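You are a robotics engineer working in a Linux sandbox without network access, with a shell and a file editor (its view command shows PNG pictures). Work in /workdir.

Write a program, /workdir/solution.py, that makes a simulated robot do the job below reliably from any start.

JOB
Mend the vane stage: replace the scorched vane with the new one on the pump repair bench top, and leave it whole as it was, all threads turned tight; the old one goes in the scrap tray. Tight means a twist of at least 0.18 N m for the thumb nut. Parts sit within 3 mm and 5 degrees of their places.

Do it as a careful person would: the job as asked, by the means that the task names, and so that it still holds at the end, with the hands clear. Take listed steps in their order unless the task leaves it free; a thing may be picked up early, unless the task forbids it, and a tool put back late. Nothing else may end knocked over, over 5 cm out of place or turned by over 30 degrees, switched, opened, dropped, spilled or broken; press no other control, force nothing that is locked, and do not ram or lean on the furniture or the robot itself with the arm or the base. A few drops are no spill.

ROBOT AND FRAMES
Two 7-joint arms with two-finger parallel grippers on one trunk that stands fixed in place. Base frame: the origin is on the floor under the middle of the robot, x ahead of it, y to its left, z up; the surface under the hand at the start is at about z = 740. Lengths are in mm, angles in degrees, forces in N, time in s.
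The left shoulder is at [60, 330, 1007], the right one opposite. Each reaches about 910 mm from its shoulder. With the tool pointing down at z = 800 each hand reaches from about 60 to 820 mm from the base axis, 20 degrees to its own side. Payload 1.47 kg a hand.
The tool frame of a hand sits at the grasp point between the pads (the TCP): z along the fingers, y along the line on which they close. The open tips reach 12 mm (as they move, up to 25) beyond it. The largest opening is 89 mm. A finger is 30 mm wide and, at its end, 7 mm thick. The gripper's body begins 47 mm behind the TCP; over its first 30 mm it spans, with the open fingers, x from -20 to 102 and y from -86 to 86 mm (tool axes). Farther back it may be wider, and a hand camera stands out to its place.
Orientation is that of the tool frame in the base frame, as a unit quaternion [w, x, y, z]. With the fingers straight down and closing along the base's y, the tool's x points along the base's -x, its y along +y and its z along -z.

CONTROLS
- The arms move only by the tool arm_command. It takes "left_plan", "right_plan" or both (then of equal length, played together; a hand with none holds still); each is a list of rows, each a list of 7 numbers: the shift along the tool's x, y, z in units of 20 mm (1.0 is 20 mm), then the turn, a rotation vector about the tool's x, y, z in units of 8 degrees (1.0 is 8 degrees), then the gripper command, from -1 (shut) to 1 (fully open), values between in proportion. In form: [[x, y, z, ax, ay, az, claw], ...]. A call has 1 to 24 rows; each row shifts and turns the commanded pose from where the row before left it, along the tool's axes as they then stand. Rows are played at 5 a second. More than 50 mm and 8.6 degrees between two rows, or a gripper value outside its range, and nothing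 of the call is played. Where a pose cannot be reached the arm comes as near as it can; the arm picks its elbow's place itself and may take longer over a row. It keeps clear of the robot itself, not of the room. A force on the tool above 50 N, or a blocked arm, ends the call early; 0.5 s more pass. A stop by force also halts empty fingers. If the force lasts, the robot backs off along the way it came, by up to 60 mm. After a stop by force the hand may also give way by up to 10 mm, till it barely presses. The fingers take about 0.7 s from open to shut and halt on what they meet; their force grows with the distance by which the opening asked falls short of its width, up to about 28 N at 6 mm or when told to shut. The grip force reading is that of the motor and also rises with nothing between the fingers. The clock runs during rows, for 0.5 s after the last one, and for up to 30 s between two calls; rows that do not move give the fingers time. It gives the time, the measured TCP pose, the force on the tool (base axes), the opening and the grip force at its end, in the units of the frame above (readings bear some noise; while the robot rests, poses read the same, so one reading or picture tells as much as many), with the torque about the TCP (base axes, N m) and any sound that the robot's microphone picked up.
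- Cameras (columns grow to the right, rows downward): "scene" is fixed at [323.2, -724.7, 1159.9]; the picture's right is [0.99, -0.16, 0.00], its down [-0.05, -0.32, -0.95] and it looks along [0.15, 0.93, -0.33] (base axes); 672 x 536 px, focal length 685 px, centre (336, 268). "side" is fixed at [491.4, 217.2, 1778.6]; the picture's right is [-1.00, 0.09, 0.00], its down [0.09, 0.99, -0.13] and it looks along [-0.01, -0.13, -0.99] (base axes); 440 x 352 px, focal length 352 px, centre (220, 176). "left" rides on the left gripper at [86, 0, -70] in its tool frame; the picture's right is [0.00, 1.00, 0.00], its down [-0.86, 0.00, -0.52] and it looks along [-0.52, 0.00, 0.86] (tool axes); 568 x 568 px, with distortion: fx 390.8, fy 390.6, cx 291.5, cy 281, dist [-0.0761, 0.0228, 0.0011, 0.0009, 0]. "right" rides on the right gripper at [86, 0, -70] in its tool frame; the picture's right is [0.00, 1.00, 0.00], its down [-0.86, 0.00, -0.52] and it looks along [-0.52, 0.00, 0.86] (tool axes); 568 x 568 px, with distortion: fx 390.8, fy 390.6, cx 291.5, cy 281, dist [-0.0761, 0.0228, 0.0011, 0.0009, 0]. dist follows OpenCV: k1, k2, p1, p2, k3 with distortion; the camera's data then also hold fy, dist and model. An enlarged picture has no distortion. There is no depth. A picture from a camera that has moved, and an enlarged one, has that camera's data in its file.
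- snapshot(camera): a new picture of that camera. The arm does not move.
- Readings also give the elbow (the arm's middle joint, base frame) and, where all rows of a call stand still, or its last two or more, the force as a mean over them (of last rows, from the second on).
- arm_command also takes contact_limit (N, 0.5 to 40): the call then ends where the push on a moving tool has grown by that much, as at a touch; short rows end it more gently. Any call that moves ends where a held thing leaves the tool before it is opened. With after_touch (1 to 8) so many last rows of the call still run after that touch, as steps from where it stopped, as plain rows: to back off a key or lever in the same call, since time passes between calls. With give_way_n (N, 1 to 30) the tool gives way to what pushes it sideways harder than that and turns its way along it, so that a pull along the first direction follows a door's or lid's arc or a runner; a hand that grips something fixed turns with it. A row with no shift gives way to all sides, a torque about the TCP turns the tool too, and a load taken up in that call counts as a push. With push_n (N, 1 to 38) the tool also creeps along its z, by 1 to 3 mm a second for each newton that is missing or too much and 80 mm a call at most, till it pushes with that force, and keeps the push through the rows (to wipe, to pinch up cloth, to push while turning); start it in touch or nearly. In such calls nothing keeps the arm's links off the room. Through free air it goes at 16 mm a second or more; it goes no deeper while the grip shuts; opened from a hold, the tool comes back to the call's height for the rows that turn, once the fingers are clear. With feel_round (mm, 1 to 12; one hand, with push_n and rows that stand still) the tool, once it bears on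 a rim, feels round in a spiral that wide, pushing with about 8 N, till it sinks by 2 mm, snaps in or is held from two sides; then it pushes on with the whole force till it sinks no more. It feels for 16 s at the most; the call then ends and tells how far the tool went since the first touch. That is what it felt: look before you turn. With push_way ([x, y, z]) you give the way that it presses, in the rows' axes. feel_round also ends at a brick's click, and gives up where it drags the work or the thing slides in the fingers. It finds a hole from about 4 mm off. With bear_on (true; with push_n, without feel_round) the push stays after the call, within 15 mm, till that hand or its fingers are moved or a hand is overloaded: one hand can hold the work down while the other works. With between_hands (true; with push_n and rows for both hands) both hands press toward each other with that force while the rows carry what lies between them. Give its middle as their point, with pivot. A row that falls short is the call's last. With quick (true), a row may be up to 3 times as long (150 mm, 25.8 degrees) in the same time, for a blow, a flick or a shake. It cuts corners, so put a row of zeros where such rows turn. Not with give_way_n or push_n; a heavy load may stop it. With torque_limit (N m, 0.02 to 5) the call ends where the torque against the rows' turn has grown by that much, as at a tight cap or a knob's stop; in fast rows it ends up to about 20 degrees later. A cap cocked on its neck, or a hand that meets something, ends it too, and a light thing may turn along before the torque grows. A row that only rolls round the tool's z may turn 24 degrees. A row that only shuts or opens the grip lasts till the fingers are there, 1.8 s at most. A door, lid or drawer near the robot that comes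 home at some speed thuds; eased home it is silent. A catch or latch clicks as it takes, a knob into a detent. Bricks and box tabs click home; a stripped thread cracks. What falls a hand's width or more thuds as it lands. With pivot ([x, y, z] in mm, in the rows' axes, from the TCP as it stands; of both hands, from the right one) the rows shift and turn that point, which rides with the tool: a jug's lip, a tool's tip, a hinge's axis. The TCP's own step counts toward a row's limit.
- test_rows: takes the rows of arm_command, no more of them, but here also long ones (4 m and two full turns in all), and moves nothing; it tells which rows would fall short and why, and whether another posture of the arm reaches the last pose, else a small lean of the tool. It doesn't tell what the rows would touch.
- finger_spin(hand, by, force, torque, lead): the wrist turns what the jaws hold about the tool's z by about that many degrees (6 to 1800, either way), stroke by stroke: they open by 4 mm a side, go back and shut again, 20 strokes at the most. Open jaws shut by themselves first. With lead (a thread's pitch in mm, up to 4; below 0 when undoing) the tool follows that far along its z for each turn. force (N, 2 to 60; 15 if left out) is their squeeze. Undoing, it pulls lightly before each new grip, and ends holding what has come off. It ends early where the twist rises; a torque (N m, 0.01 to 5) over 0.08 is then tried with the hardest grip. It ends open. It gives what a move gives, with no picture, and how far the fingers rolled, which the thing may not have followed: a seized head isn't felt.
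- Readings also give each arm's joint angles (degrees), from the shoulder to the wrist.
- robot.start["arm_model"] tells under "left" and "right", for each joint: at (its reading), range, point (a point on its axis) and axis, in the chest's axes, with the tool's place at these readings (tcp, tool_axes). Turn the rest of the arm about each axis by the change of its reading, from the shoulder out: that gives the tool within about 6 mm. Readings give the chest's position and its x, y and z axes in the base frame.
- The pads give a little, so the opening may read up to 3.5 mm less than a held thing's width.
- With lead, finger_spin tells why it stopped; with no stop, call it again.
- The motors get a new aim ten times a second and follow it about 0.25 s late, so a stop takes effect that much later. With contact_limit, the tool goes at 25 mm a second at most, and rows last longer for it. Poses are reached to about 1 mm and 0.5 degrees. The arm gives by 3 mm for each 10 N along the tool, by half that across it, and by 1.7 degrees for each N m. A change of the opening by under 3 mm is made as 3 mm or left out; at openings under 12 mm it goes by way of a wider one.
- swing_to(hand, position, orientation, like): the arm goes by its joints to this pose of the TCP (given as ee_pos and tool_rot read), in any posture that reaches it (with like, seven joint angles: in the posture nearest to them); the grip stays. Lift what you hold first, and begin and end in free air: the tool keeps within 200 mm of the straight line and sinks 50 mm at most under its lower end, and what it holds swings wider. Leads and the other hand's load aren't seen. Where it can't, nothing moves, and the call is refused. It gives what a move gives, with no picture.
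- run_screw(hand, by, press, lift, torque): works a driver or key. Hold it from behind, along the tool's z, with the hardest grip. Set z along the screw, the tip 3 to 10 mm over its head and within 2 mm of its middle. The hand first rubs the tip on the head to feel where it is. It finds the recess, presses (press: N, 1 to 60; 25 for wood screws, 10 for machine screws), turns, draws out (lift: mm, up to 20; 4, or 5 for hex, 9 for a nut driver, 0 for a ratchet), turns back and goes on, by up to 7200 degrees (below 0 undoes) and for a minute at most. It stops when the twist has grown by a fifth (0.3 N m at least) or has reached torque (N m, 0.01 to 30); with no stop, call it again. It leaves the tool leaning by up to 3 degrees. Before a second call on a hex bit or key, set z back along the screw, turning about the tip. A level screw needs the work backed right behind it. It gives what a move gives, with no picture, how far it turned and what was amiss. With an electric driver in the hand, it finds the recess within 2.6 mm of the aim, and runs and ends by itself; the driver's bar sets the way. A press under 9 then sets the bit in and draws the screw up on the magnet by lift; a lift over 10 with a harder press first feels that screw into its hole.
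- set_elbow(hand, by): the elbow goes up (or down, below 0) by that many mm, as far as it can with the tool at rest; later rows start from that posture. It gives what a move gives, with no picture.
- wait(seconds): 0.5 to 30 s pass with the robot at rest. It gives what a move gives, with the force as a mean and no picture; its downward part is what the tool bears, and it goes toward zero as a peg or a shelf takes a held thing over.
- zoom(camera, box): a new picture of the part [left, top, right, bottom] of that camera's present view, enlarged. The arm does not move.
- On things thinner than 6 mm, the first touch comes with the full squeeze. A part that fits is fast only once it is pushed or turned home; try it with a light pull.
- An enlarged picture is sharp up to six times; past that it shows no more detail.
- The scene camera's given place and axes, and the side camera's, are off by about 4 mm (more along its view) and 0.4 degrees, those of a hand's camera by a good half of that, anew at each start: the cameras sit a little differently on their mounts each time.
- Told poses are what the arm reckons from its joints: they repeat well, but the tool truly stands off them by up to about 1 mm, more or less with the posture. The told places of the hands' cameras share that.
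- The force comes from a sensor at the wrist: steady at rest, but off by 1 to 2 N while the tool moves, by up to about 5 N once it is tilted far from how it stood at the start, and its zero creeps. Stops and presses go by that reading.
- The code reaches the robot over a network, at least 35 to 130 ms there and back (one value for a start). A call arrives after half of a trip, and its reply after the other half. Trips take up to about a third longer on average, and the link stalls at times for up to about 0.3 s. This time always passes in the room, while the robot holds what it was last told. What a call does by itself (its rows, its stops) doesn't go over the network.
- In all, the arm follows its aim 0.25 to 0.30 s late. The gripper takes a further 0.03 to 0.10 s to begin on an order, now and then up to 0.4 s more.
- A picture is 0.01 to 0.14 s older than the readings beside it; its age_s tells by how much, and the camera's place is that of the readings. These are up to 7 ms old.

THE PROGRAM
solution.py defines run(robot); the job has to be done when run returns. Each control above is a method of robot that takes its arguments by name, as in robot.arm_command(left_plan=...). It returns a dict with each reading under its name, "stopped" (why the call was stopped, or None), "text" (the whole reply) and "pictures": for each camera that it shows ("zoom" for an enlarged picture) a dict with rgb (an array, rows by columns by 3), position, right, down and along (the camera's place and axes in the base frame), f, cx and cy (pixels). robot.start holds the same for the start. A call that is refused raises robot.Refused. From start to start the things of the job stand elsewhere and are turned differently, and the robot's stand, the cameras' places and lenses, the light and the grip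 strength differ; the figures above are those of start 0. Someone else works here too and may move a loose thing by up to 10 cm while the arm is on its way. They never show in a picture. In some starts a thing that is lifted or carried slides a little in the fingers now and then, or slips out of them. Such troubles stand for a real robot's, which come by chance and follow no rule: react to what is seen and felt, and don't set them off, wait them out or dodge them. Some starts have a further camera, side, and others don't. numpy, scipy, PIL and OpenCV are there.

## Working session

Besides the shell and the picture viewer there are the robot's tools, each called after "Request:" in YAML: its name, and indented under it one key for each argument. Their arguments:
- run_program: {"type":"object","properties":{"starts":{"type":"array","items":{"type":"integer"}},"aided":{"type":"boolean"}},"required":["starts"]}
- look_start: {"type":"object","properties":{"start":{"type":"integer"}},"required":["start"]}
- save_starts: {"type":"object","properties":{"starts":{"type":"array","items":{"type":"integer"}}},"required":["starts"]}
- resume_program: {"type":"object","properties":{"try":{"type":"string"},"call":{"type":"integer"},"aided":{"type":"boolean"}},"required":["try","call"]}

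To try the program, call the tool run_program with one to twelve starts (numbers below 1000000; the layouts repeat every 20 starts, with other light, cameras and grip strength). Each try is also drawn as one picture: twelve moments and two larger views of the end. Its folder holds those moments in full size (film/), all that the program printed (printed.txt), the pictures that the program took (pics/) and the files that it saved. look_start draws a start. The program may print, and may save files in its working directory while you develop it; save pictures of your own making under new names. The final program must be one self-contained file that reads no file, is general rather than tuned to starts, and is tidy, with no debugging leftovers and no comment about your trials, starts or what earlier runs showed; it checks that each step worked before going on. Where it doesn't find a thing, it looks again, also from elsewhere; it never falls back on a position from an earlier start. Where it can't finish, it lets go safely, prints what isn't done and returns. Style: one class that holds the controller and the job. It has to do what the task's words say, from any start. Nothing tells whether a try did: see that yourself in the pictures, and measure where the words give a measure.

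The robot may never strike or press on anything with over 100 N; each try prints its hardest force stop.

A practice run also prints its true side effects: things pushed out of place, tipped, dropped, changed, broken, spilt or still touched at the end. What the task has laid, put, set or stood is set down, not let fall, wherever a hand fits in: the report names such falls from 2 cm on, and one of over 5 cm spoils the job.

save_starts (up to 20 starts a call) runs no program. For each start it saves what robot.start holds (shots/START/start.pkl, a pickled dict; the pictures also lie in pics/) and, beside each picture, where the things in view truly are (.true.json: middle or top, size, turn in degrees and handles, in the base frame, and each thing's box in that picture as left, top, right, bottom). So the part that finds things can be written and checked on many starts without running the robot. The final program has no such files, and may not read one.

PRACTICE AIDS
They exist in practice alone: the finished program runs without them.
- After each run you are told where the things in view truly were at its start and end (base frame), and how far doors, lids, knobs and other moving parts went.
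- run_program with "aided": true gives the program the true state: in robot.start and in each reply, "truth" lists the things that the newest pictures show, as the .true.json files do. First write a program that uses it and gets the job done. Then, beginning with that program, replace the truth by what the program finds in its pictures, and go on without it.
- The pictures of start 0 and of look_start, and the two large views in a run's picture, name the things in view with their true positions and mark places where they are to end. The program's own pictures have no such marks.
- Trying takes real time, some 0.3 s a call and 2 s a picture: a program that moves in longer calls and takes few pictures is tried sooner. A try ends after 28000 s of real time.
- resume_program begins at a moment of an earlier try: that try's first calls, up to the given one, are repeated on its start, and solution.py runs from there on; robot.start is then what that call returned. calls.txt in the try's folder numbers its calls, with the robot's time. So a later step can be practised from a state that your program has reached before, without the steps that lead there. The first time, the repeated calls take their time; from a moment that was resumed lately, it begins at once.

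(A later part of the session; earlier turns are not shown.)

```bash
cd /workdir; sed -n 1,480p dev/p2_job.py
```

```text
# A block is an upright box with round corners: half length, half width, bottom, top, corner radius.
STAGE_BLOCKS = [(85, 60, 0, 6, 0), (38, 38, 0, 46, 38), (68, 45, 40, 46, 22), (30, 24, 46, 75, 20)]
STUD_BLOCK = (5, 5, 46, 95, 5)
TRAY_BLOCK = (66, 51, 0, 26, 8)
HOLDER_BLOCKS = [(46, 20, 0, 5, 0), (14, 8, 0, 14, 0)]
LEAFLET = 97        # the leaflet stands at least this far behind the stage,
LEAFLET_STEPS = [(0, 40), (15, 100), (35, 160), (55, 270)]      # and leans back


def outside(block, points):
    """How far points lie outside a block: sideways, and above or below it."""
    half_length, half_width, bottom, top, radius = block
    flat = abs(points[..., :2]) - (half_length - radius, half_width - radius)
    side = np.linalg.norm(np.maximum(flat, 0), axis=-1) + np.minimum(flat.max(axis=-1), 0) - radius
    return side, np.maximum(bottom - points[..., 2], points[..., 2] - top)


def gripper(opening):
    """Points on the outside of the fingers, the gripper, its camera and the wrist, in the tool's frame."""
    half, tip = opening / 2, finger_length(opening)
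    width = np.linspace(-15, 15, 5)
    return np.vstack([box_corners(width, (-half - 7, -half, half, half + 7), (tip, tip - 6)),
                      box_corners(width, (-half - 10, -half, half, half + 10), np.arange(tip - 12, tip - 31, -6)),
                      box_corners((-15, 15), (-half - 22, half + 22), (tip - 45,)),
                      box_corners((-20, 20), np.linspace(-half - 42, half + 42, 7), (-47,)),
                      box_corners((50, 76, 102), (-22, 0, 22), (-47,)),
                      box_corners((-40, 0, 40), (-55, 0, 55), (-90, -150))])


def sloped(pitch, roll=0.0):
    """The way down in the frame of a tool whose camera side is raised by a pitch."""
    pitch, roll = np.radians([pitch, roll])
    return np.array([-np.sin(pitch) * np.cos(roll), np.sin(roll), np.cos(pitch) * np.cos(roll)])


def hanging(down, yaw):
    """The tool at the origin with this way down, and with its camera side turned to a yaw."""
    tool = DOWN @ nudge(np.r_[0, 0, 0, Rotation.align_vectors([(0, 0, 1)], [down])[0].as_rotvec(degrees=True)])
    return frame(yaw=yaw - yaw_of(tool)) @ tool


def corner_hold(x, z, yaw, pitch):
    """The pose of a pitched tool that has the lowest corner of its shut pads at this place."""
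    return frame(x, 0, z, yaw) @ DOWN @ nudge([0, 0, 0, 0, pitch, 0]) @ frame(15, 0, -finger_length(6))


# Upright fingers jam between the rotor and the stud, so a vane is held with a corner of the pads.
VANE_HOLDS = (corner_hold(-7.5, 22.4, 0, 33), corner_hold(-3.7, 22.2, 180, 45))
SHOULDER = {"left": (60, 330), "right": (60, -330)}
SHOULDER_HEIGHT, UPPER_ARM, FOREARM = 1007.0, 298.0, 351.0
REACH = 680.0       # from a shoulder, with the tool pointing down
BENCH = 740.0       # rough height of the bench top; a touch on the stage gives the exact one
LOOSE = 30.0        # height of the loose things, which may be anywhere on the bench
STUD_TOP = 95.0
PITCH = 1.0
THREAD = 6.0        # how far a nut rises till it is free
STROKE = 238.0      # one turn of the wrist on a nut
TIGHT = 0.30        # twist aimed for, in N m
TILTS = (-30, 60)   # how far the camera side of the tool can be lowered and raised over the bench
TRIES = 12
LEVEL = (3, 3, 0, 0, 0, 4)


@dataclass
class Grip:
    """Two opposite faces of a part."""
    pose: np.ndarray    # in the middle between them, with y across
    width: float
    half: tuple         # of a face, along x and z

    @property
    def opening(self):
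        return min(self.width + 10, 89)


@dataclass(eq=False)
class Part:
    name: str
    colour: str
    edges: np.ndarray   # those seen from above while it stands upright
    rims: np.ndarray    # all of them
    face: np.ndarray    # points that show its colour from above
    blocks: list
    grips: list         # the first is for the upright part
    hold: np.ndarray    # pose of the TCP on the upright part
    opening: float      # of the fingers that come for it
    period: int         # the turn after which it is the same again
    totter: float       # the lean from which it falls back on its foot
    seat: np.ndarray    # its place in the stage's frame
    either_way_up: bool = True
    pose: np.ndarray = None     # where it was last seen or left
    lost: bool = False          # it has fallen from there

    @property
    def size(self):
        return max(block[0] for block in self.blocks)

    @property
    def middle(self):
        return np.array([0, 0, self.blocks[0][3] / 2])


def nut(side):
    face = np.vstack([arc(0, 0, 14, 8), arc(0, 0, 9, 12.5), arc(0, 0, 4, 12.5)])[:, :3]
    grips = [Grip(frame(z=7, yaw=yaw), 25.4, (3, 7)) for yaw in range(0, 180, 15)]
    return Part("thumb nut", "yellow", NUT_EDGES, NUT_RIMS, face, [(13, 13, 0, 14, 13)],
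                grips + [Grip(nudge([0, 0, 7, 90, 0, 0]), 14, (8, 8))],
                frame(z=27.5) @ DOWN, 36, 15, 35, frame(side * STUD, 0, 83))


def cover():
    grips = [Grip(frame(z=17, yaw=yaw), 25, (3, 7)) for yaw in range(0, 180, 30)]
    grips += [Grip(frame(z=3.5, yaw=yaw), 77.5, (3, 3.5)) for yaw in (-36, -18, 0, 18, 36)]
    return Part("end cover", "white", COVER_EDGES, COVER_RIMS, arc(0, 0, 7, 30)[:, :3],
                [(39, 39, 0, 7, 39), (61, 11, 0, 7, 11), (13, 13, 7, 24, 13)], grips,
                frame(z=35) @ DOWN, 44, 180, 70, frame(z=76), either_way_up=False)


def ring():
    grips = [Grip(frame(z=15, yaw=yaw), 78, (3, 15)) for yaw in (0, -18, 18, -36, 36)]
    return Part("stator ring", "red", RING_EDGES, RING_RIMS, arc(0, 0, 30, 35.5)[:, :3],
                [(39, 39, 0, 30, 39), (61, 11, 0, 30, 11)], grips,
                frame(z=26) @ DOWN, 89, 180, 40, frame(z=46))


def vane(name, colour):
    grips = [Grip(frame(z=14.5), 6, (9, 14.5)), Grip(frame(z=14.5, yaw=90), 18, (3, 14.5)),
             Grip(nudge([0, 0, 14.5, 90, 0, 0]), 29, (9, 3))]
    return Part(name, colour, VANE_EDGES, VANE_RIMS, box_corners((-6, -3, 0, 3, 6), (-1, 1), (29,)),
                [(9, 3, 0, 29, 0)], grips, VANE_HOLDS[0], 20, 180, 6, frame(-21.4, 0, 46))


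class Unfinished(Exception):
    """The job cannot go on."""


class Lost(Exception):
    """The part that was carried has left the fingers."""


class VaneJob:
    """Controls both arms and mends the vane stage."""

    def __init__(self, robot):
        self.robot = robot
        self.state = robot.start
        self.aim = {hand: self.tool(hand) for hand in SHOULDER}
        self.claw = {hand: 1.0 for hand in SHOULDER}
        self.mount = {hand: np.eye(4) for hand in SHOULDER}
        self.pad_offset = dict.fromkeys(SHOULDER, 0.0)      # of the middle between the pads, along the tool's y
        self.stages = {hand: frame(520, 0, BENCH, 90) for hand in SHOULDER}     # as each hand reckons it
        self.hand = "right"     # the hand at work
        self.held = None        # the part in that hand,
        self.grasp = None       # its pose in the tool's frame
        self.width = None       # and its width between the pads
        self.tray = None
        self.holder = None
        self.astray = None      # the part that was last searched for
        self.failed_holds = []
        self.first_tools = dict(self.aim)
        self.first_views = {hand: View(robot.start["pictures"][hand], np.eye(4), self.tool(hand), 89)
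                            for hand in SHOULDER}
        self.nuts, self.cover, self.ring = [nut(-1), nut(1)], cover(), ring()
        self.old, self.new = vane("scorched vane", "dark"), vane("new vane", "orange")

    # Readings

    def reading(self, name):
        return self.state[f"{self.hand}_{name}"]

    def tool(self, hand=None):
        hand = hand or self.hand
        pose = frame(*self.state[hand + "_ee_pos"])
        pose[:3, :3] = Rotation.from_quat(np.roll(self.state[hand + "_tool_rot"], -1)).as_matrix()
        return pose

    @property
    def stage(self):
        return self.stages[self.hand]

    @property
    def bench(self):
        return self.stage[2, 3]

    def bearing(self, pose):
        """The direction of a pose from the shoulder: a tool with this yaw has its wrist in mid range."""
        x, y = pose[:2, 3] - SHOULDER[self.hand]
        return float(np.degrees(np.arctan2(y, x)))

    def wind(self, pose):
        """How far the wrist is turned from mid range with the tool in this pose."""
        lean = 20 if self.hand == "right" else -20
        return wrap(yaw_of(pose) - self.bearing(pose) - lean) + lean

    def wrist_bend(self, tool):
        """How far the tool points below the line of the forearm, as a sine. At 0 the wrist flips over."""
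        wrist = apply(tool, (0, 0, -247)) - (*SHOULDER[self.hand], SHOULDER_HEIGHT)
        outward = wrist[:2] / np.linalg.norm(wrist[:2])
        reach = np.linalg.norm(wrist[:2]) + 76 * tool[2, 2]
        span = np.hypot(reach, wrist[2])
        fold = np.arccos(np.clip((FOREARM ** 2 + span ** 2 - UPPER_ARM ** 2) / (2 * FOREARM * span), -1, 1))
        slope = np.arctan2(wrist[2], reach) - fold - np.radians(13)
        return float(tool[:3, 2] @ np.r_[np.sin(slope) * outward, -np.cos(slope)])

    def strain(self, tool):
        """How awkward a pose of the tool is for the arm."""
        outward = (tool[:2, 3] - SHOULDER[self.hand]) / np.linalg.norm(tool[:2, 3] - SHOULDER[self.hand])
        slant = tool[:2, 2] @ outward
        reach = np.linalg.norm(apply(tool, (0, 0, -240))[:2] - SHOULDER[self.hand])
        wind = abs(self.wind(tool))
        return (0.02 * wind + 0.5 * max(wind - 125, 0) + 0.3 * max(reach - REACH, 300 - reach, 0)
                + 60 * max(abs(slant) - 0.5, 0) + 80 * max(0.3 - self.wrist_bend(tool), 0))

    def look(self, at=None, radius=0):
        """A picture from the hand's camera at rest, enlarged to a radius around a point if one is given."""
        self.state = self.robot.wait(seconds=0.5)
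        if at is None:
            picture = self.robot.snapshot(camera=self.hand)["pictures"][self.hand]
        else:
            whole, tool = self.first_views[self.hand], self.first_tools[self.hand]
            at = apply(tool @ np.linalg.inv(self.tool()), at)
            size = len(whole.rgb)
            half = min(radius * whole.focal[0] / np.linalg.norm(at - whole.pose[:3, 3]), size / 2)
            middle = np.clip(whole.project(at), half, size - half)
            box = [int(value) for value in np.r_[middle - half, middle + half]]
            picture = self.robot.zoom(camera=self.hand, box=box)["pictures"]["zoom"]
        return View(picture, self.mount[self.hand], self.tool(), self.reading("grip_width"))

    # What stands where

    def blocks(self, but=None):
        """The known things but for one part, as poses with their blocks."""
        blocks = [(self.stage, block) for block in STAGE_BLOCKS]
        blocks += [(self.stage @ frame(side * STUD), STUD_BLOCK) for side in (-1, 1)]
        blocks += [(self.tray, TRAY_BLOCK)] + [(self.holder, block) for block in HOLDER_BLOCKS]
        parts = [part for part in (*self.nuts, self.cover, self.ring, self.new, self.old) if part.pose is not None]
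        blocks += [(part.pose, block) for part in parts if part is not but for block in part.blocks]
        foot = max([self.stage[0, 3] + LEAFLET] + [apply(part.pose, part.middle)[0] + 40 for part in parts
                                                   if part is self.astray])
        blocks += [(frame(foot + back + 200, 0, self.bench), (200, 700, 0, top, 0)) for back, top in LEAFLET_STEPS]
        return [(pose, block) for pose, block in blocks if pose is not None]

    def room(self, points, but=None):
        """The distance from each point to the nearest of the known things; below 0 within one."""
        room = np.full(points.shape[:-1], np.inf)
        for pose, block in self.blocks(but):
            side, over = outside(block, apply(np.linalg.inv(pose), points))
            room = np.minimum(room, np.hypot(side.clip(0), over.clip(0)) + np.maximum(side, over).clip(None, 0))
        return room

    def floor(self, points, margin, but=None):
        """The height of the highest thing within a margin of each point, as seen from above."""
        floor = np.full(points.shape[:-1], self.bench)
        for pose, block in self.blocks(but):
            side, _ = outside(block, apply(np.linalg.inv(frame(*pose[:3, 3], yaw_of(pose))), points))
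            floor = np.where(side < margin, np.maximum(floor, pose[2, 3] + block[3]), floor)
        return floor

    def load(self):
        """Points on the held part, in the tool's frame."""
        return apply(self.grasp, self.held.rims[::3, :3]) if self.held else np.zeros((0, 3))

    # Motion

    def play(self, rows, **limits):
        """Play rows of shift and turn. Tells whether they ran to their end."""
        for first in range(0, len(rows), 24):
            plan = [[float(value) for value in row] for row in rows[first:first + 24]]
            self.state = self.robot.arm_command(**{self.hand + "_plan": plan}, **limits)
            if self.state["stopped"]:
                self.aim[self.hand] = self.tool()
            if self.held and self.reading("grip_width") < self.width - 4.5:
                self.held.pose, self.held.lost, self.held = self.tool() @ self.grasp, True, None
                raise Lost
            if self.state["stopped"]:
                return False
        return True

    def way_to(self, target, pace=30):
        """Poses along a straight line, turning the way which keeps the wrist in its range."""
        start = self.aim[self.hand]
        swing = self.wind(target) + self.bearing(target) - self.wind(start) - self.bearing(start)
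        rest = step_of(between(frame(yaw=swing) @ start, target))[3:]
        shift = target[:3, 3] - start[:3, 3]
        turn = abs(swing) + np.linalg.norm(rest)
        count = int(np.ceil(max(np.linalg.norm(shift) / pace, turn / 8.2, 1)))
        poses = []
        for share in np.linspace(0, 1, count + 1):
            pose = frame(yaw=swing * share) @ start @ nudge(np.r_[0, 0, 0, rest * share])
            pose[:3, 3] = start[:3, 3] + shift * share
            poses.append(pose)
        return poses

    def rows_to(self, target):
        poses = self.way_to(target, 40)
        self.aim[self.hand] = target
        return [self.row(step_of(between(a, b))) for a, b in zip(poses, poses[1:])]

    def rows_round(self, angle, rise=0.0):
        """Rows that only roll the tool, anticlockwise as seen from above."""
        count = int(np.ceil(abs(angle) / 23.9))
        step = np.array([0, 0, -rise, 0, 0, -angle])
        self.aim[self.hand] = self.aim[self.hand] @ nudge(step)
        return [self.row(step / count) for _ in range(count)]

    def rows_grip(self, opening):
        self.claw[self.hand] = float(np.clip(2 * opening / 89 - 1, -1, 1))
        return [self.row(np.zeros(6))]

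    def rows_true(self):
        """A row that makes up for most of what the tool stands off its aim."""
        aim = self.aim[self.hand]
        return [self.row(np.r_[0.7 * (aim[:3, 3] - self.tool()[:3, 3]) @ aim[:3, :3], 0, 0, 0])]

    def row(self, step):
        return np.r_[step[:3] / 20, step[3:] / 8, self.claw[self.hand]]

    def grip(self, opening):
        self.play(self.rows_grip(opening))

    def move(self, target, **limits):
        return self.play(self.rows_to(target), **limits)

    def rise(self, by):
        return self.move(frame(z=by) @ self.aim[self.hand])

    def miss(self):
        """How far the tool stands off its aim. The arm moves in steps of about a millimetre."""
        off = self.tool()[:3, 3] - self.aim[self.hand][:3, 3]
        return float(np.linalg.norm(off * (1, 1, 0.5)))

    def settle(self, target):
        """Go to a pose close by, and correct what the arm leaves over."""
        self.move(target)
        for _ in range(3):
            if self.miss() < 0.65 or np.linalg.norm(self.reading("ft_force")) > 6:
                break
            self.play(self.rows_true())

    def go_over(self, target):
        """Go over what is in the way to a pose, or to the lowest free one above it. Tells whether the arm got there.

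        A part is carried no higher than the way asks for.
        """
        start, way = self.aim[self.hand], np.array(self.way_to(target))
        points = apply(way, np.vstack([gripper(self.reading("grip_width")), self.load()]))
        floor = np.maximum(self.floor(points, 14, self.held), self.bench + LOOSE) + 7
        free = way[:, 2, 3] + (floor - points[..., 2]).max(axis=1)
        wish = np.full(len(way), min(start[2, 3], target[2, 3])) if self.held else way[:, 2, 3]
        heights = np.max([wish, free, np.r_[free[1:], free[-1]], np.r_[free[0], free[:-1]]], axis=0)
        heights[0] = max(heights[0], start[2, 3])
        end = at_height(target, max(target[2, 3], free[-1]))
        rows = [row for pose in [*map(at_height, way, heights), end] for row in self.rows_to(pose)]
        arrived = self.play([row for row in rows if abs(row[:6]).max() > 1e-4])
        off = step_of(between(self.tool(), end))
        if not arrived or np.linalg.norm(off[:3]) > 4 or np.linalg.norm(off[3:]) > 3:
            self.aim[self.hand] = self.tool()
            return False
        return True

    def unwind(self):
        """If the upper arm has gone round the shoulder or the wrist has flipped, rise and swing the arm back."""
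        side, joints = -np.sign(SHOULDER[self.hand][1]), self.reading("joint angles")
        if abs(joints[0] - side * self.bearing(self.tool())) < 80 and joints[5] > 0:
            return False
        for x, y in ((0, 0), (-60, -60 * side), (-60, 60 * side)):
            if self.tool()[2, 3] < self.bench + 200:
                self.go_over(frame(x, y) @ at_height(self.aim[self.hand], self.bench + 280))
        tool = self.tool()
        turn = np.roll(Rotation.from_matrix(tool[:3, :3]).as_quat(), 1)
        like = np.array([side * self.bearing(tool), 20, 0, 110, 0, 50, -side * self.wind(tool)])
        with suppress(self.robot.Refused):
            if tool[2, 3] > self.bench + 200:
                self.state = self.robot.swing_to(hand=self.hand, position=tool[:3, 3].tolist(),
                                                 orientation=turn.tolist(), like=like.tolist())
        self.aim[self.hand] = self.tool()
        return True

    def travel(self, target):
        """Go over what is in the way to a pose, and see that the arm has a good posture there."""
        if not self.held:
            self.unwind()
        arrived = self.go_over(target)
        if not (arrived and self.held) and self.unwind():
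            arrived = self.go_over(target)
        return arrived

    def feel_to(self, target, force=5):
        """Go to a pose or to a touch. Tells how far short of the pose the tool has stayed."""
        way = target[:3, 3] - self.tool()[:3, 3]
        way /= np.linalg.norm(way)
        for _ in range(3):
            before = self.tool()[:3, 3]
            if self.move(target, contact_limit=force) or (self.tool()[:3, 3] - before) @ way < 1:
                break
        return float((target[:3, 3] - self.tool()[:3, 3]) @ way)

    def use(self, hand):
        """Go on with this hand, with the other one out of the way."""
        if hand != self.hand:
            self.rest()
            self.hand = hand

    def rest_pose(self, hand):
        side = np.sign(SHOULDER[hand][1])
        out = np.clip(side * self.stage[1, 3] + 460, 360, 500)
        return frame(350, side * out, self.bench + 330, -side * 90) @ DOWN

    def within_reach(self, pose, hand):
        """Whether a hand gets to a pose well, and clear of the other one at rest."""
        other = "left" if hand == "right" else "right"
        return np.linalg.norm(pose[:2, 3] - SHOULDER[hand]) < REACH and gap(pose, self.rest_pose(other)) > 230

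    def use_for(self, pose, hand):
        """Go on with this hand, or with the nearer one if a pose is out of its reach."""
        nearer = min(SHOULDER, key=lambda name: np.linalg.norm(pose[:2, 3] - SHOULDER[name]))
        self.use(hand if self.within_reach(pose, hand) else nearer)

    def rest(self):
        pose = self.rest_pose(self.hand)
        self.go_over(frame(z=60) @ self.aim[self.hand])
        if not self.go_over(pose) and gap(self.tool(), pose) > 30:
            self.travel(at_height(pose, self.aim[self.hand][2, 3]))
            self.go_over(pose)

    # Finding things

    def outlooks(self, around):
        """Pictures from more and more places around a pose."""
        for x, y, height, turn in ((0, 0, 250, 90), (0, 0, 250, -90), (-90, 110, 300, 0), (-90, -110, 300, 0),
                                   (-60, 200, 340, -90), (-60, -200, 340, 90)):
            spot = frame(min(around[0, 3] + x, 620), around[1, 3] + y, self.bench + height)
            self.travel(spot @ frame(yaw=self.bearing(spot) + turn) @ DOWN)
            yield self.look()

    def stage_in(self, views, half):
        """The closed stage in these pictures, or None."""
        best, best_score = None, 0.5
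        for view in views:
            for guess in search(view, CLOSED_EDGES, self.stage, half, range(0, 180, 15), cell=1.5):
                pose, _, score = fit([view], CLOSED_EDGES, guess, (4, 4, 4, 0, 0, 8), reaches=(8, 5, 3, 2, 1.2))
                nuts = min(view.share("yellow", apply(pose @ part.seat, part.face)) for part in self.nuts)
                wall = view.share("red", apply(pose, np.vstack([arc(0, 0, z, 39)[:, :3] for z in (52, 60, 68)])))
                score += min(nuts, 0.3) + min(wall, 0.1) * 3 - 0.4
                if score > best_score:
                    best, best_score = pose, score
        return best

    def find_stage(self):
        stage = self.stage_in(self.first_views.values(), 260)
        for view in self.outlooks(self.stage) if stage is None else ():
            stage = self.stage_in([view], 300)
            if stage is not None:
                break
        if stage is None:
            raise Unfinished("the vane stage was not found")
        stage = stage if abs(wrap(yaw_of(stage) - 45)) < 90 else stage @ frame(yaw=180)
        self.stages = dict.fromkeys(SHOULDER, stage)

    def survey(self):
        """Measure the stage, and how the camera sits on this hand, by a touch and from several sides."""
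        def above(height, turn, along=0):
            return frame(*apply(stage, (along, 0, height)), self.bearing(stage) + turn) @ DOWN

        def look():
            return self.look(apply(stage, (0, 0, 90)), 74)

        stage, turn = self.stage, 90 * np.sign(self.wind(self.aim[self.hand]))
        self.travel(above(190, turn))
        views = [look()]
        stage, _, score = fit(views, CLOSED_EDGES, stage, (4, 4, 4, 0, 0, 4), reaches=(8, 5, 3, 2, 1.2))
        if score < 0.4:
            raise Unfinished("the vane stage is not as expected")
        knob = 100 + finger_length(0)
        self.play(self.rows_grip(0) + self.rows_to(above(knob + 15, turn)))
        if self.feel_to(above(knob - 10, turn), force=3) < 1:
            raise Unfinished("the cover's knob was not felt")
        stage = at_height(stage, self.tool()[2, 3] - knob)
        self.play(self.rows_to(above(140, turn)) + self.rows_grip(89))
```

```bash
cd /workdir; sed -n 480,900p dev/p2_job.py
```

```text
        self.play(self.rows_to(above(140, turn)) + self.rows_grip(89))
        for roll, height, along in ((0, 140, 0), (-turn, 150, -45), (0, 150, 45), (-turn, 140, 0), (0, 190, 0)):
            turn += roll
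            self.play(self.rows_round(roll) + self.rows_to(above(height, turn, along)))
            views.append(look())
        stage, mount, score = fit(views, CLOSED_EDGES, stage, LEVEL, (2.5, 2.5, 3, 0.4, 0.4, 0.4),
                                  reaches=(5, 3, 2, 1.2, 0.7, 0.5))
        if score < 0.4:
            raise Unfinished("the vane stage could not be measured")
        self.stages[self.hand], self.mount[self.hand] = stage, mount
        for part in (*self.nuts, self.cover, self.ring):
            part.pose = stage @ part.seat

    def tray_in(self, view, around):
        """The scrap tray in a picture, or None."""
        middle = frame(*around[:2, 3], self.bench + 22)
        image, seen = view.plan(middle, 300, 2)
        mask = cv2.morphologyEx((colours(image)["yellow"] & seen).astype(np.uint8), cv2.MORPH_OPEN, np.ones((3, 3)))
        outlines = cv2.findContours(mask, cv2.RETR_EXTERNAL, cv2.CHAIN_APPROX_SIMPLE)[0]
        if not outlines:
            return None
        (y, x), sides, angle = cv2.minAreaRect(max(outlines, key=cv2.contourArea))
        if not (55 < max(sides) < 85 and 40 < min(sides) < 68):
            return None
        return at_height(middle, self.bench) @ frame(2 * x - 300, 2 * y - 300, 0, 90 * (sides[0] > sides[1]) - angle)

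    def find_tray(self, view):
        around = self.tray if self.tray is not None else frame(50, 250) @ frame(*self.stage[:3, 3])
        tray = self.tray_in(view, around)
        for view in self.outlooks(around) if tray is None else ():
            tray = self.tray_in(view, around)
            if tray is not None:
                break
        if tray is None:
            raise Unfinished("the scrap tray was not found")
        self.tray = tray

    def find_new_vane(self):
        around = frame(60, -250, 4) @ frame(*self.stage[:3, 3])
        for view in self.outlooks(around):
            self.new.pose = self.part_in(view, self.new, around, 150)
            if self.new.pose is not None and self.locate(self.new):
                self.holder = frame(z=-4) @ self.new.pose
                return
        raise Unfinished("the new vane was not found")

    def part_in(self, view, part, around, half):
        """An upright part at the height of a pose and near it, or None."""
        yaws = range(0, 180, 6) if part.period == 180 else [0]
        spread = (3, 3, 0.3, 0, 0, 5 if part.period == 180 else 0)
        best, best_score = None, 0.55
        for guess in search(view, part.edges, frame(*around[:3, 3]), half, yaws):
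            pose, _, score = fit([view], part.edges, guess, spread)
            if view.share(part.colour, apply(pose, part.face)) > 0.2 and score > best_score:
                best, best_score = pose, score
        return best

    def handiest(self, part, pose):
        """Of the poses in which an upright part looks the same, the one in which the hand gets at it best."""
        def merit(option):
            tool = option @ part.hold
            turn = wrap(yaw_of(tool) - yaw_of(self.aim[self.hand]))
            room = self.room(apply(tool, gripper(part.opening)), part).min()
            return min(room, 12) - self.strain(tool) - 0.03 * abs(turn)
        return max((pose @ frame(yaw=turn) for turn in range(0, 360, part.period)), key=merit)

    def hover(self, part, pose):
        """Bring the open hand over a pose of a part, where the camera sees it."""
        arrived = self.travel(frame(z=50) @ pose @ part.hold)
        if self.reading("grip_width") < 45:
            self.grip(max(part.opening, 50))
        return arrived

    def locate(self, part):
        """Hover over a part and measure where it is. Tells whether it stands upright where it was left."""
        if part.lost or part.pose[2, 2] < 0.999:
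            return False
        for _ in range(2):
            guess = self.handiest(part, part.pose)
            self.hover(part, guess)
            pose = self.part_in(self.look(apply(guess, (0, 0, 15)), part.size + 25), part, guess, 18)
            if pose is None:
                return False
            turn = wrap(yaw_of(pose) - yaw_of(guess), part.period)
            part.pose = frame(*pose[:3, 3], yaw_of(guess) + turn)
            if gap(pose, guess) < 8 and abs(turn) < 15:
                break
        return True

    def seen_at(self, part, pose, spread):
        """Hover over a pose. Gives the part's pose if it is seen near there, else None."""
        self.hover(part, pose)
        view = self.look(apply(pose, (0, 0, 15)), part.size * 1.2 + 14)
        found, _, score = fit([view], part.edges, pose, spread, reaches=(4, 3, 2, 1.2, 0.7))
        return found if score > 0.5 and view.share(part.colour, apply(found, part.face)) > 0.2 else None

    def look_round(self, point, height, radius=0):
        """Pictures of a point from four sides."""
        spot = frame(*point[:2], self.bench + height)
        side = -1 if self.wind(self.aim[self.hand]) < 0 else 1
        self.travel(frame(z=30) @ self.aim[self.hand])
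        self.grip(89)
        views = []
        for turn in (130, 45, -45, -130):
            tool = spot @ frame(yaw=self.bearing(spot) + side * turn) @ frame(25) @ DOWN
            out = tool[:2, 3] - SHOULDER[self.hand]
            tool[:2, 3] -= out * max(1 - REACH / np.linalg.norm(out), 0)
            self.travel(tool)
            views.append(self.look(point, radius) if radius else self.look())
        return views

    def likely_points(self, views, part, around, half=330):
        """Where these pictures agree on a part's colour that none of the known things accounts for."""
        rotor, flange = (self.stage, STAGE_BLOCKS[3]), (self.stage, STAGE_BLOCKS[2])
        nuts = [(other.pose, other.blocks[0]) for other in self.nuts if other is not part]
        alike = {"yellow": [(self.tray, TRAY_BLOCK), *nuts],
                 "orange": [(self.tray, TRAY_BLOCK), (self.stage @ frame(21), (11, 3, 70, 75, 0)), *nuts],
                 "white": [rotor, flange, (self.holder, HOLDER_BLOCKS[0])],
                 "dark": [rotor, *nuts], "red": []}[part.colour]
        for view in views:
            for pose, (length, width, bottom, top, _) in alike:
                view.hide(apply(pose, box_corners((-length - 2, length + 2), (-width - 2, width + 2), (bottom, top))))
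        ticks, heights = np.arange(-half, half + 1, 3.0), self.bench + np.arange(6, 105, 8)
        points = np.stack(np.meshgrid(ticks + around[0], ticks + around[1], heights, indexing="ij"), -1)
        evidence = []
        for height in heights:
            maps = [view.plan(frame(*around[:2], height), half, 1.0) for view in views]
            votes = sum((score_marks(image) if part is self.old else colours(image)[part.colour]) * seen
                        for image, seen in maps)
            agreed = (votes / (sum(seen for _, seen in maps) + 0.7)).astype(np.float32)[::3, ::3] ** 2
            evidence.append(cv2.GaussianBlur(agreed, (0, 0), part.size / 6))
        behind = points[..., 0] > self.stage[0, 3] + LEAFLET
        floor = np.where(behind[..., 0], self.bench, self.floor(points[:, :, 0], part.size / 2, part))
        evidence = np.dstack(evidence) * (points[..., 2] < floor[..., None] + 30)
        evidence /= (1 + np.linalg.norm(points[..., :2] - around[:2], axis=-1) / 200) * (1 + 3 * behind)
        found = []
        while len(found) < 3 and evidence.max() > 0.004:
            found.append(points[np.unravel_index(evidence.argmax(), evidence.shape)])
            evidence[np.linalg.norm(points[..., :2] - found[-1][:2], axis=-1) < part.size + 20] = 0
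        return found

    def pose_in(self, views, part, point):
        """The pose of a part that lies anyhow near a point, or None."""
        fits = [fit(views, part.rims, guess, (2, 2, 2, 5, 5, 5), reaches=(2, 1.2, 0.7))
                for guess in search_anyhow(views, part.rims, part.colour, point)]
        fits = [(score, pose) for pose, _, score in fits if score > 0.45 and not self.sunk(part, pose)]
        return self.settled(part, max(fits, key=lambda result: result[0])[1], 6) if fits else None

    def sunk(self, part, pose):
        """Whether a pose has a part deep in the bench or in the stage's foot."""
        points = apply(pose, part.rims[:, :3])
        side, _ = outside(STAGE_BLOCKS[0], apply(np.linalg.inv(self.stage), points))
        return points[:, 2].min() < self.bench - 5 or ((side < -5) & (points[:, 2] < self.bench + 1)).any()

    def seek(self, part):
        """Find a part that has gone astray, however it lies: first where it was lost, then all over the bench."""
        lost, top = part.pose[:3, 3], apply(self.stage, (0, 0, 90))
        part.pose, part.lost, self.astray = None, False, part
        for around in (lost, *(top + (-100, y, 0) for y in (-220, 220, 0, -420, 420))):
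            self.use_for(frame(*around), self.hand)
            points = self.likely_points(self.look_round(around, 230), part, around)
            if around is lost and np.linalg.norm((lost - top)[:2]) < 90:
                points.insert(1, top)
            for point in points:
                self.use_for(frame(*point), self.hand)
                views = self.look_round(point, max(point[2] - self.bench + 135, 165), part.size + 32)
                part.pose = self.pose_in(views, part, point)
                if part.pose is not None:
                    return
        raise Unfinished(f"the {part.name} was not found")

    # Handling parts

    def reach_for(self, part, tool):
        """Bring the open fingers down around an upright part. Tells whether they got there."""
        if not self.travel(frame(z=50) @ tool):
            return False
        self.play(self.rows_grip(part.opening) + self.rows_to(frame(z=30) @ tool))
        self.settle(frame(z=22) @ tool)
        if self.feel_to(tool) < 2:
            self.settle(tool)
            return True
        self.rise(35)
        return False

    def close_on(self, part, pose, grip):
        """Shut the fingers on two faces of a part. Tells whether they hold it."""
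        opening = self.reading("grip_width")
        self.grip(0)
        if not -4.5 < self.reading("grip_width") - grip.width < 3:
            self.grip(opening)
            self.feel_to(self.aim[self.hand] @ frame(z=-40))
            return False
        faces = between(self.tool(), pose @ grip.pose)
        side = np.sign(faces[1, 1])
        square = Rotation.align_vectors([(0, side, 0)], [faces[:3, 1]])[0].as_matrix()
        if part in (self.old, self.new):
            faces[:3, :3] = square @ faces[:3, :3]
        faces[1, 3] = self.pad_offset[self.hand]
        self.held, self.grasp, self.width = part, faces @ np.linalg.inv(grip.pose), grip.width
        return True

    def take(self, part, pose, hold):
        """Take an upright part and lift it clear of what it stands on. Tells whether that worked."""
        return self.reach_for(part, pose @ hold) and self.close_on(part, pose, part.grips[0]) and self.lift()

    def lift(self, force=14):
        """Draw the held part up off the stage, or back off the bench; let it go if it is held back."""
        part, tool = self.held, self.aim[self.hand]
        points = apply(tool, self.load())
        foot = points[:, 2].min()
        if foot > self.bench + 40:
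            target = frame(z=max(self.floor(points, 3, part).max() + 4 - foot, 8)) @ tool
        else:
            target = tool @ frame(z=-14 - 50 * np.hypot(*tool[:2, 2]))
        if self.feel_to(target, force) < 3:
            return True
        self.feel_to(tool)
        self.release(tool @ self.grasp)
        return False

    def fetch(self, part):
        """Take a part from where it stands. If that fails, see that it stands somewhere for the next try."""
        found = self.locate(part)
        if found and self.take(part, part.pose, part.hold):
            return True
        self.recover(part, move=found)
        return False

    def tool_for(self, pose):
        """The pose of the tool that brings the held part to a pose."""
        return pose @ np.linalg.inv(self.grasp)

    def check_grasp(self):
        """Look at a part that is held upright, which may have slid between the pads."""
        part, pose = self.held, self.tool() @ self.grasp
        view = self.look(apply(pose, (0, 0, 12)), part.size * 1.3 + 14)
        spread = (2, 0.5, 2, 0.3, 3, 0.5 if part.period == 180 else 0)
        pose, _, score = fit([view], part.edges, pose, spread, reaches=(5, 3, 2, 1.2, 0.7))
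        if score > 0.7:
            self.grasp = between(self.tool(), pose)
            self.pad_offset[self.hand] = apply(self.grasp, (0, 0, part.hold[2, 3] - 15))[1]

    def release(self, pose):
        """Let the held part go at a pose, and draw the hand up."""
        part, self.held = self.held, None
        part.pose, part.lost = pose, False
        self.grip(min(self.width + 12, 89))
        self.rise(50)

    @staticmethod
    def righting(part, grasp):
        """The way down in the tool's frame that holds a part most nearly upright, and the lean that is left."""
        options = []
        for foot in (-grasp[:3, 2], grasp[:3, 2])[:1 + part.either_way_up]:
            down = sloped(np.clip(np.degrees(np.arctan2(-foot[0], foot[2])), *TILTS),
                          np.clip(np.degrees(np.arcsin(np.clip(foot[1], -1, 1))), -20, 20))
            options.append((down, float(np.degrees(np.arccos(min(down @ foot, 1))))))
        return min(options, key=lambda option: option[1])

    def way_down(self):
        """The way down in the tool's frame that stands the held part upright; the present one if there is none."""
        down, lean = self.righting(self.held, self.grasp)
        return down if lean < self.held.totter else -self.aim[self.hand][2, :3]

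    def set_down_poses(self, hands):
        """Poses of the tool that set the held part down on a free place that these hands reach, the best first."""
        part, now = self.held, self.aim[self.hand]
        down = self.way_down()
        load, hand = self.load(), gripper(max(part.opening, min(self.width + 12, 89)))
        middle = apply(self.grasp, part.middle)
        spots = box_corners(range(-180, -29, 15), range(-210, 211, 15), (0,)) + self.stage[:3, 3]
        options = []
        for turn in range(-180, 180, 30):
            tool = hanging(down, yaw_of(now) + turn)
            tool[:3, 3] = -apply(tool, middle) * (1, 1, 0) + (0, 0, (load @ down).max())
            tools = np.array([frame(*spot) @ tool for spot in spots])
            room = np.minimum(self.room(apply(tools, load[::2]), part).min(axis=1),
                              self.room(apply(tools, hand), part).min(axis=1) + 15)
            for tool, spot, free in zip(tools, spots, room):
                if free > 22 and all(self.within_reach(frame(*spot), name) for name in hands):
                    cost = 0.1 * gap(tool, now) + 0.05 * abs(turn) + self.strain(tool) - 0.4 * min(free, 42)
                    options.append((cost, tool))
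        return [tool for _, tool in sorted(options, key=lambda option: option[0])]

    def park(self, for_hand=None):
        """Set the held part down on the bench, upright if the grasp allows."""
        part, tried = self.held, []
        for tool in self.set_down_poses({self.hand, for_hand or self.hand}):
            if len(tried) < 4 and all(gap(tool, other) > 60 for other in tried):
                tried.append(tool)
                if self.travel(frame(z=LOOSE + 7) @ tool) and 0.5 < self.feel_to(frame(z=-4) @ tool, force=4) < 22:
                    return self.release(self.settled(part, self.tool() @ self.grasp, part.totter))
        raise Unfinished(f"no place was found for the {part.name}")

    def settled(self, part, pose, lean):
        """A part's pose with its z upward if it is the same either way up, and level if it stands on the bench."""
        if part.either_way_up and pose[2, 2] < 0:
            pose = pose @ frame(*2 * part.middle) @ DOWN
        if pose[2, 2] > np.cos(np.radians(lean)) and apply(pose, part.rims[:, :3])[:, 2].min() < self.bench + 3.5:
            pose = frame(*apply(pose, part.middle)[:2], self.bench, yaw_of(pose))
        return pose

    def parked(self, part):
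        """Whether a part is seen to stand upright on the bench."""
        return abs(part.pose[2, 3] - self.bench) < 2 and self.locate(part)

    def holds(self, part, grip, tool):
        """Ways to take a part by two faces with the tool turned thus: poses, and their merits apart from room."""
        tip, down, hand = finger_length(grip.width), -tool[2, :3], gripper(grip.opening)
        step = 1.5 if min(grip.half) < 4 and grip.width < 40 else 3
        shifts = box_corners(np.arange(-27, 28, step), (0,), np.arange(-tip - 15, 0, step))
        face = box_corners(np.linspace(-1, 1, 7), (0,), np.linspace(-1, 1, 13)) * (grip.half[0], 0, grip.half[1])
        on_pad = apply(between(tool, part.pose @ grip.pose), face) - shifts[:, None]
        area = ((abs(on_pad[..., 0]) < 14.5) & (on_pad[..., 2] < tip - 0.5)).mean(axis=1) * 4 * np.prod(grip.half)
        points = apply(between(tool, part.pose), part.rims[:, :3])
        merits = np.sqrt(area.clip(0, 70)) * 1.5 - 8 * (1 - down[2]) - 15 * abs(down[1]) - self.strain(tool)
        upright, lean = self.righting(part, between(tool, part.pose))
        if lean < part.totter and part is not self.old:
            fall = (hand @ upright).max() + shifts @ upright - (points @ upright).max()
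            merits += 25 - 5 * lean / part.totter - (fall + 2).clip(0, 20)
        lowest = tool[2, 3] - (hand @ down).max() - shifts @ down
        good = (area > 12) & (lowest > self.bench + 0.5)
        return np.array([tool @ frame(*shift) for shift in shifts[good]]), merits[good]

    def best_hold(self, part):
        """The best way to take a part that lies anyhow: the faces and the pose of the tool; None if there is none."""
        best, best_merit = None, -np.inf
        for grip in part.grips:
            faces, hand = part.pose @ grip.pose, gripper(grip.opening)
            for across in (faces[:3, 1], -faces[:3, 1]) if abs(faces[2, 1]) < 0.65 else ():
                ahead = np.cross(across, (0, 0, -1)) / np.hypot(*across[:2])
                plumb = frame(*faces[:3, 3])
                plumb[:3, :3] = np.column_stack([ahead, across, np.cross(ahead, across)])
                for pitch in range(TILTS[0], TILTS[1] + 1, 15):
                    tools, merits = self.holds(part, grip, plumb @ nudge([0, 0, 0, 0, pitch, 0]))
                    if len(tools):
                        room = self.room(apply(tools, hand))
                        merits -= ((3 - room).clip(0, 6) ** 2).sum(axis=1) / 12
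                        merits -= sum(6 * (abs(step_of(between(tools[0], failed))[3:]).max() < 12)
                                      for failed in self.failed_holds)
                        merits[room.min(axis=1) < 0] = -np.inf
                        if merits.max() > best_merit:
                            best, best_merit = (grip, tools[merits.argmax()]), merits.max()
        return best

    def pick_up(self, part):
        """Take a part however it lies, and lift it. Tells whether that worked; if it has no room, it is given some."""
        hold = self.best_hold(part) if len(self.failed_holds) < 2 else None
        if hold is None:
            self.failed_holds.clear()
            self.draw_out(part)
            return False
        grip, tool = hold
        self.failed_holds.append(tool)
        self.grip(grip.opening)
        if not self.feel_in(tool, 45, 2):
            return False
        if not (self.close_on(part, part.pose, grip) and self.lift()):
            return False
        self.failed_holds.clear()
        return True

    def feel_in(self, tool, run, slack):
        """Come to a pose along the fingers and by touch. Backs off, and tells so, if more than a slack is left."""
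        before = tool @ frame(z=-run)
        if not self.travel(before) or self.feel_to(before) > 3:
            return False
        self.settle(before)
        short = self.feel_to(tool @ frame(z=2), force=4) - 2
        if short > slack:
            self.feel_to(before)
        elif short > -1.5:
            self.move(frame(z=0.7) @ self.tool())
        return short <= slack

    def draw_out(self, part):
        """Press the shut fingers on a part, and draw it to where it has more room."""
        rims, hand = apply(part.pose, part.rims[::2, :3]), gripper(0)
        top = np.r_[apply(part.pose, part.middle)[:2], rims[:, 2].max()]
        tools = np.array([frame(*top) @ corner_hold(0, 0, yaw, pitch) @ frame(x)
                          for yaw in range(0, 360, 20) for pitch in (5, 25, 45, 60) for x in (0, -5)])
        strains = np.array([self.strain(tool) for tool in tools])
        options = []
        for heading in np.radians(range(0, 360, 20)):
            way = np.array([np.cos(heading), np.sin(heading), 0])
            clear = np.min([self.room(apply(tools, hand) + far * way, part).min(axis=1) for far in (0, 10, 20, 30)], 0)
            merits = 3 * clear.clip(None, 3) - strains
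            gain = sum(self.room(rims + far * way + (0, 0, 7), part).clip(None, 25).mean() for far in (10, 20, 30))
            options.append((merits.max() + gain, way, tools[merits.argmax()]))
        _, way, tool = max(options, key=lambda option: option[0])
        self.grip(0)
        if self.travel(frame(z=30) @ tool) and 0.5 < self.feel_to(frame(z=-12) @ tool, force=4) < 16:
            start = self.aim[self.hand]
            self.play([self.row(np.r_[3 * way @ start[:3, :3], 0, 0, 0])] * 10, push_n=4,
                      push_way=[float(value) for value in -start[2, :3]])
            self.aim[self.hand] = self.tool()
            part.pose = frame(*30 * way) @ part.pose
        self.feel_to(self.aim[self.hand] @ frame(z=-40))

    def turn_over(self, part):
        """Take the cover by its rim as it lies on its knob, roll it over and lay it down. Tells whether there was room."""
        middle, hand = apply(part.pose, part.middle), gripper(24)
        options = []
        for turn in (60, 75, 90, 105, 120, 240, 255, 270, 285, 300):
            for side in (-1, 1):
                tool = (frame(*middle[:2], self.bench, yaw_of(part.pose) + turn) @ frame(-21.8, 0, 17.1) @ DOWN
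                        @ nudge([0, 0, 0, 0, 55, 0]) @ frame(z=-finger_length(24), yaw=90 * side))
                rolled = frame(z=40) @ tool @ frame(yaw=180)
                room = min(self.room(apply(pose, hand), part).min() for pose in (tool, tool @ frame(z=-30), rolled))
                if room > 8:
                    options.append((self.strain(tool) + self.strain(rolled) - 0.2 * min(room, 30), side, tool))
        if not options or abs(middle[2] - self.bench - 20.5) > 3:
            return False
        _, side, tool = min(options, key=lambda option: option[0])
        self.grip(24)
        if not self.feel_in(tool, 30, 5):
            return False
        self.grip(0)
        upward = tool[:3, 1] * np.sign(tool[2, 1])
        self.move(frame(*24 * upward) @ tool)
```

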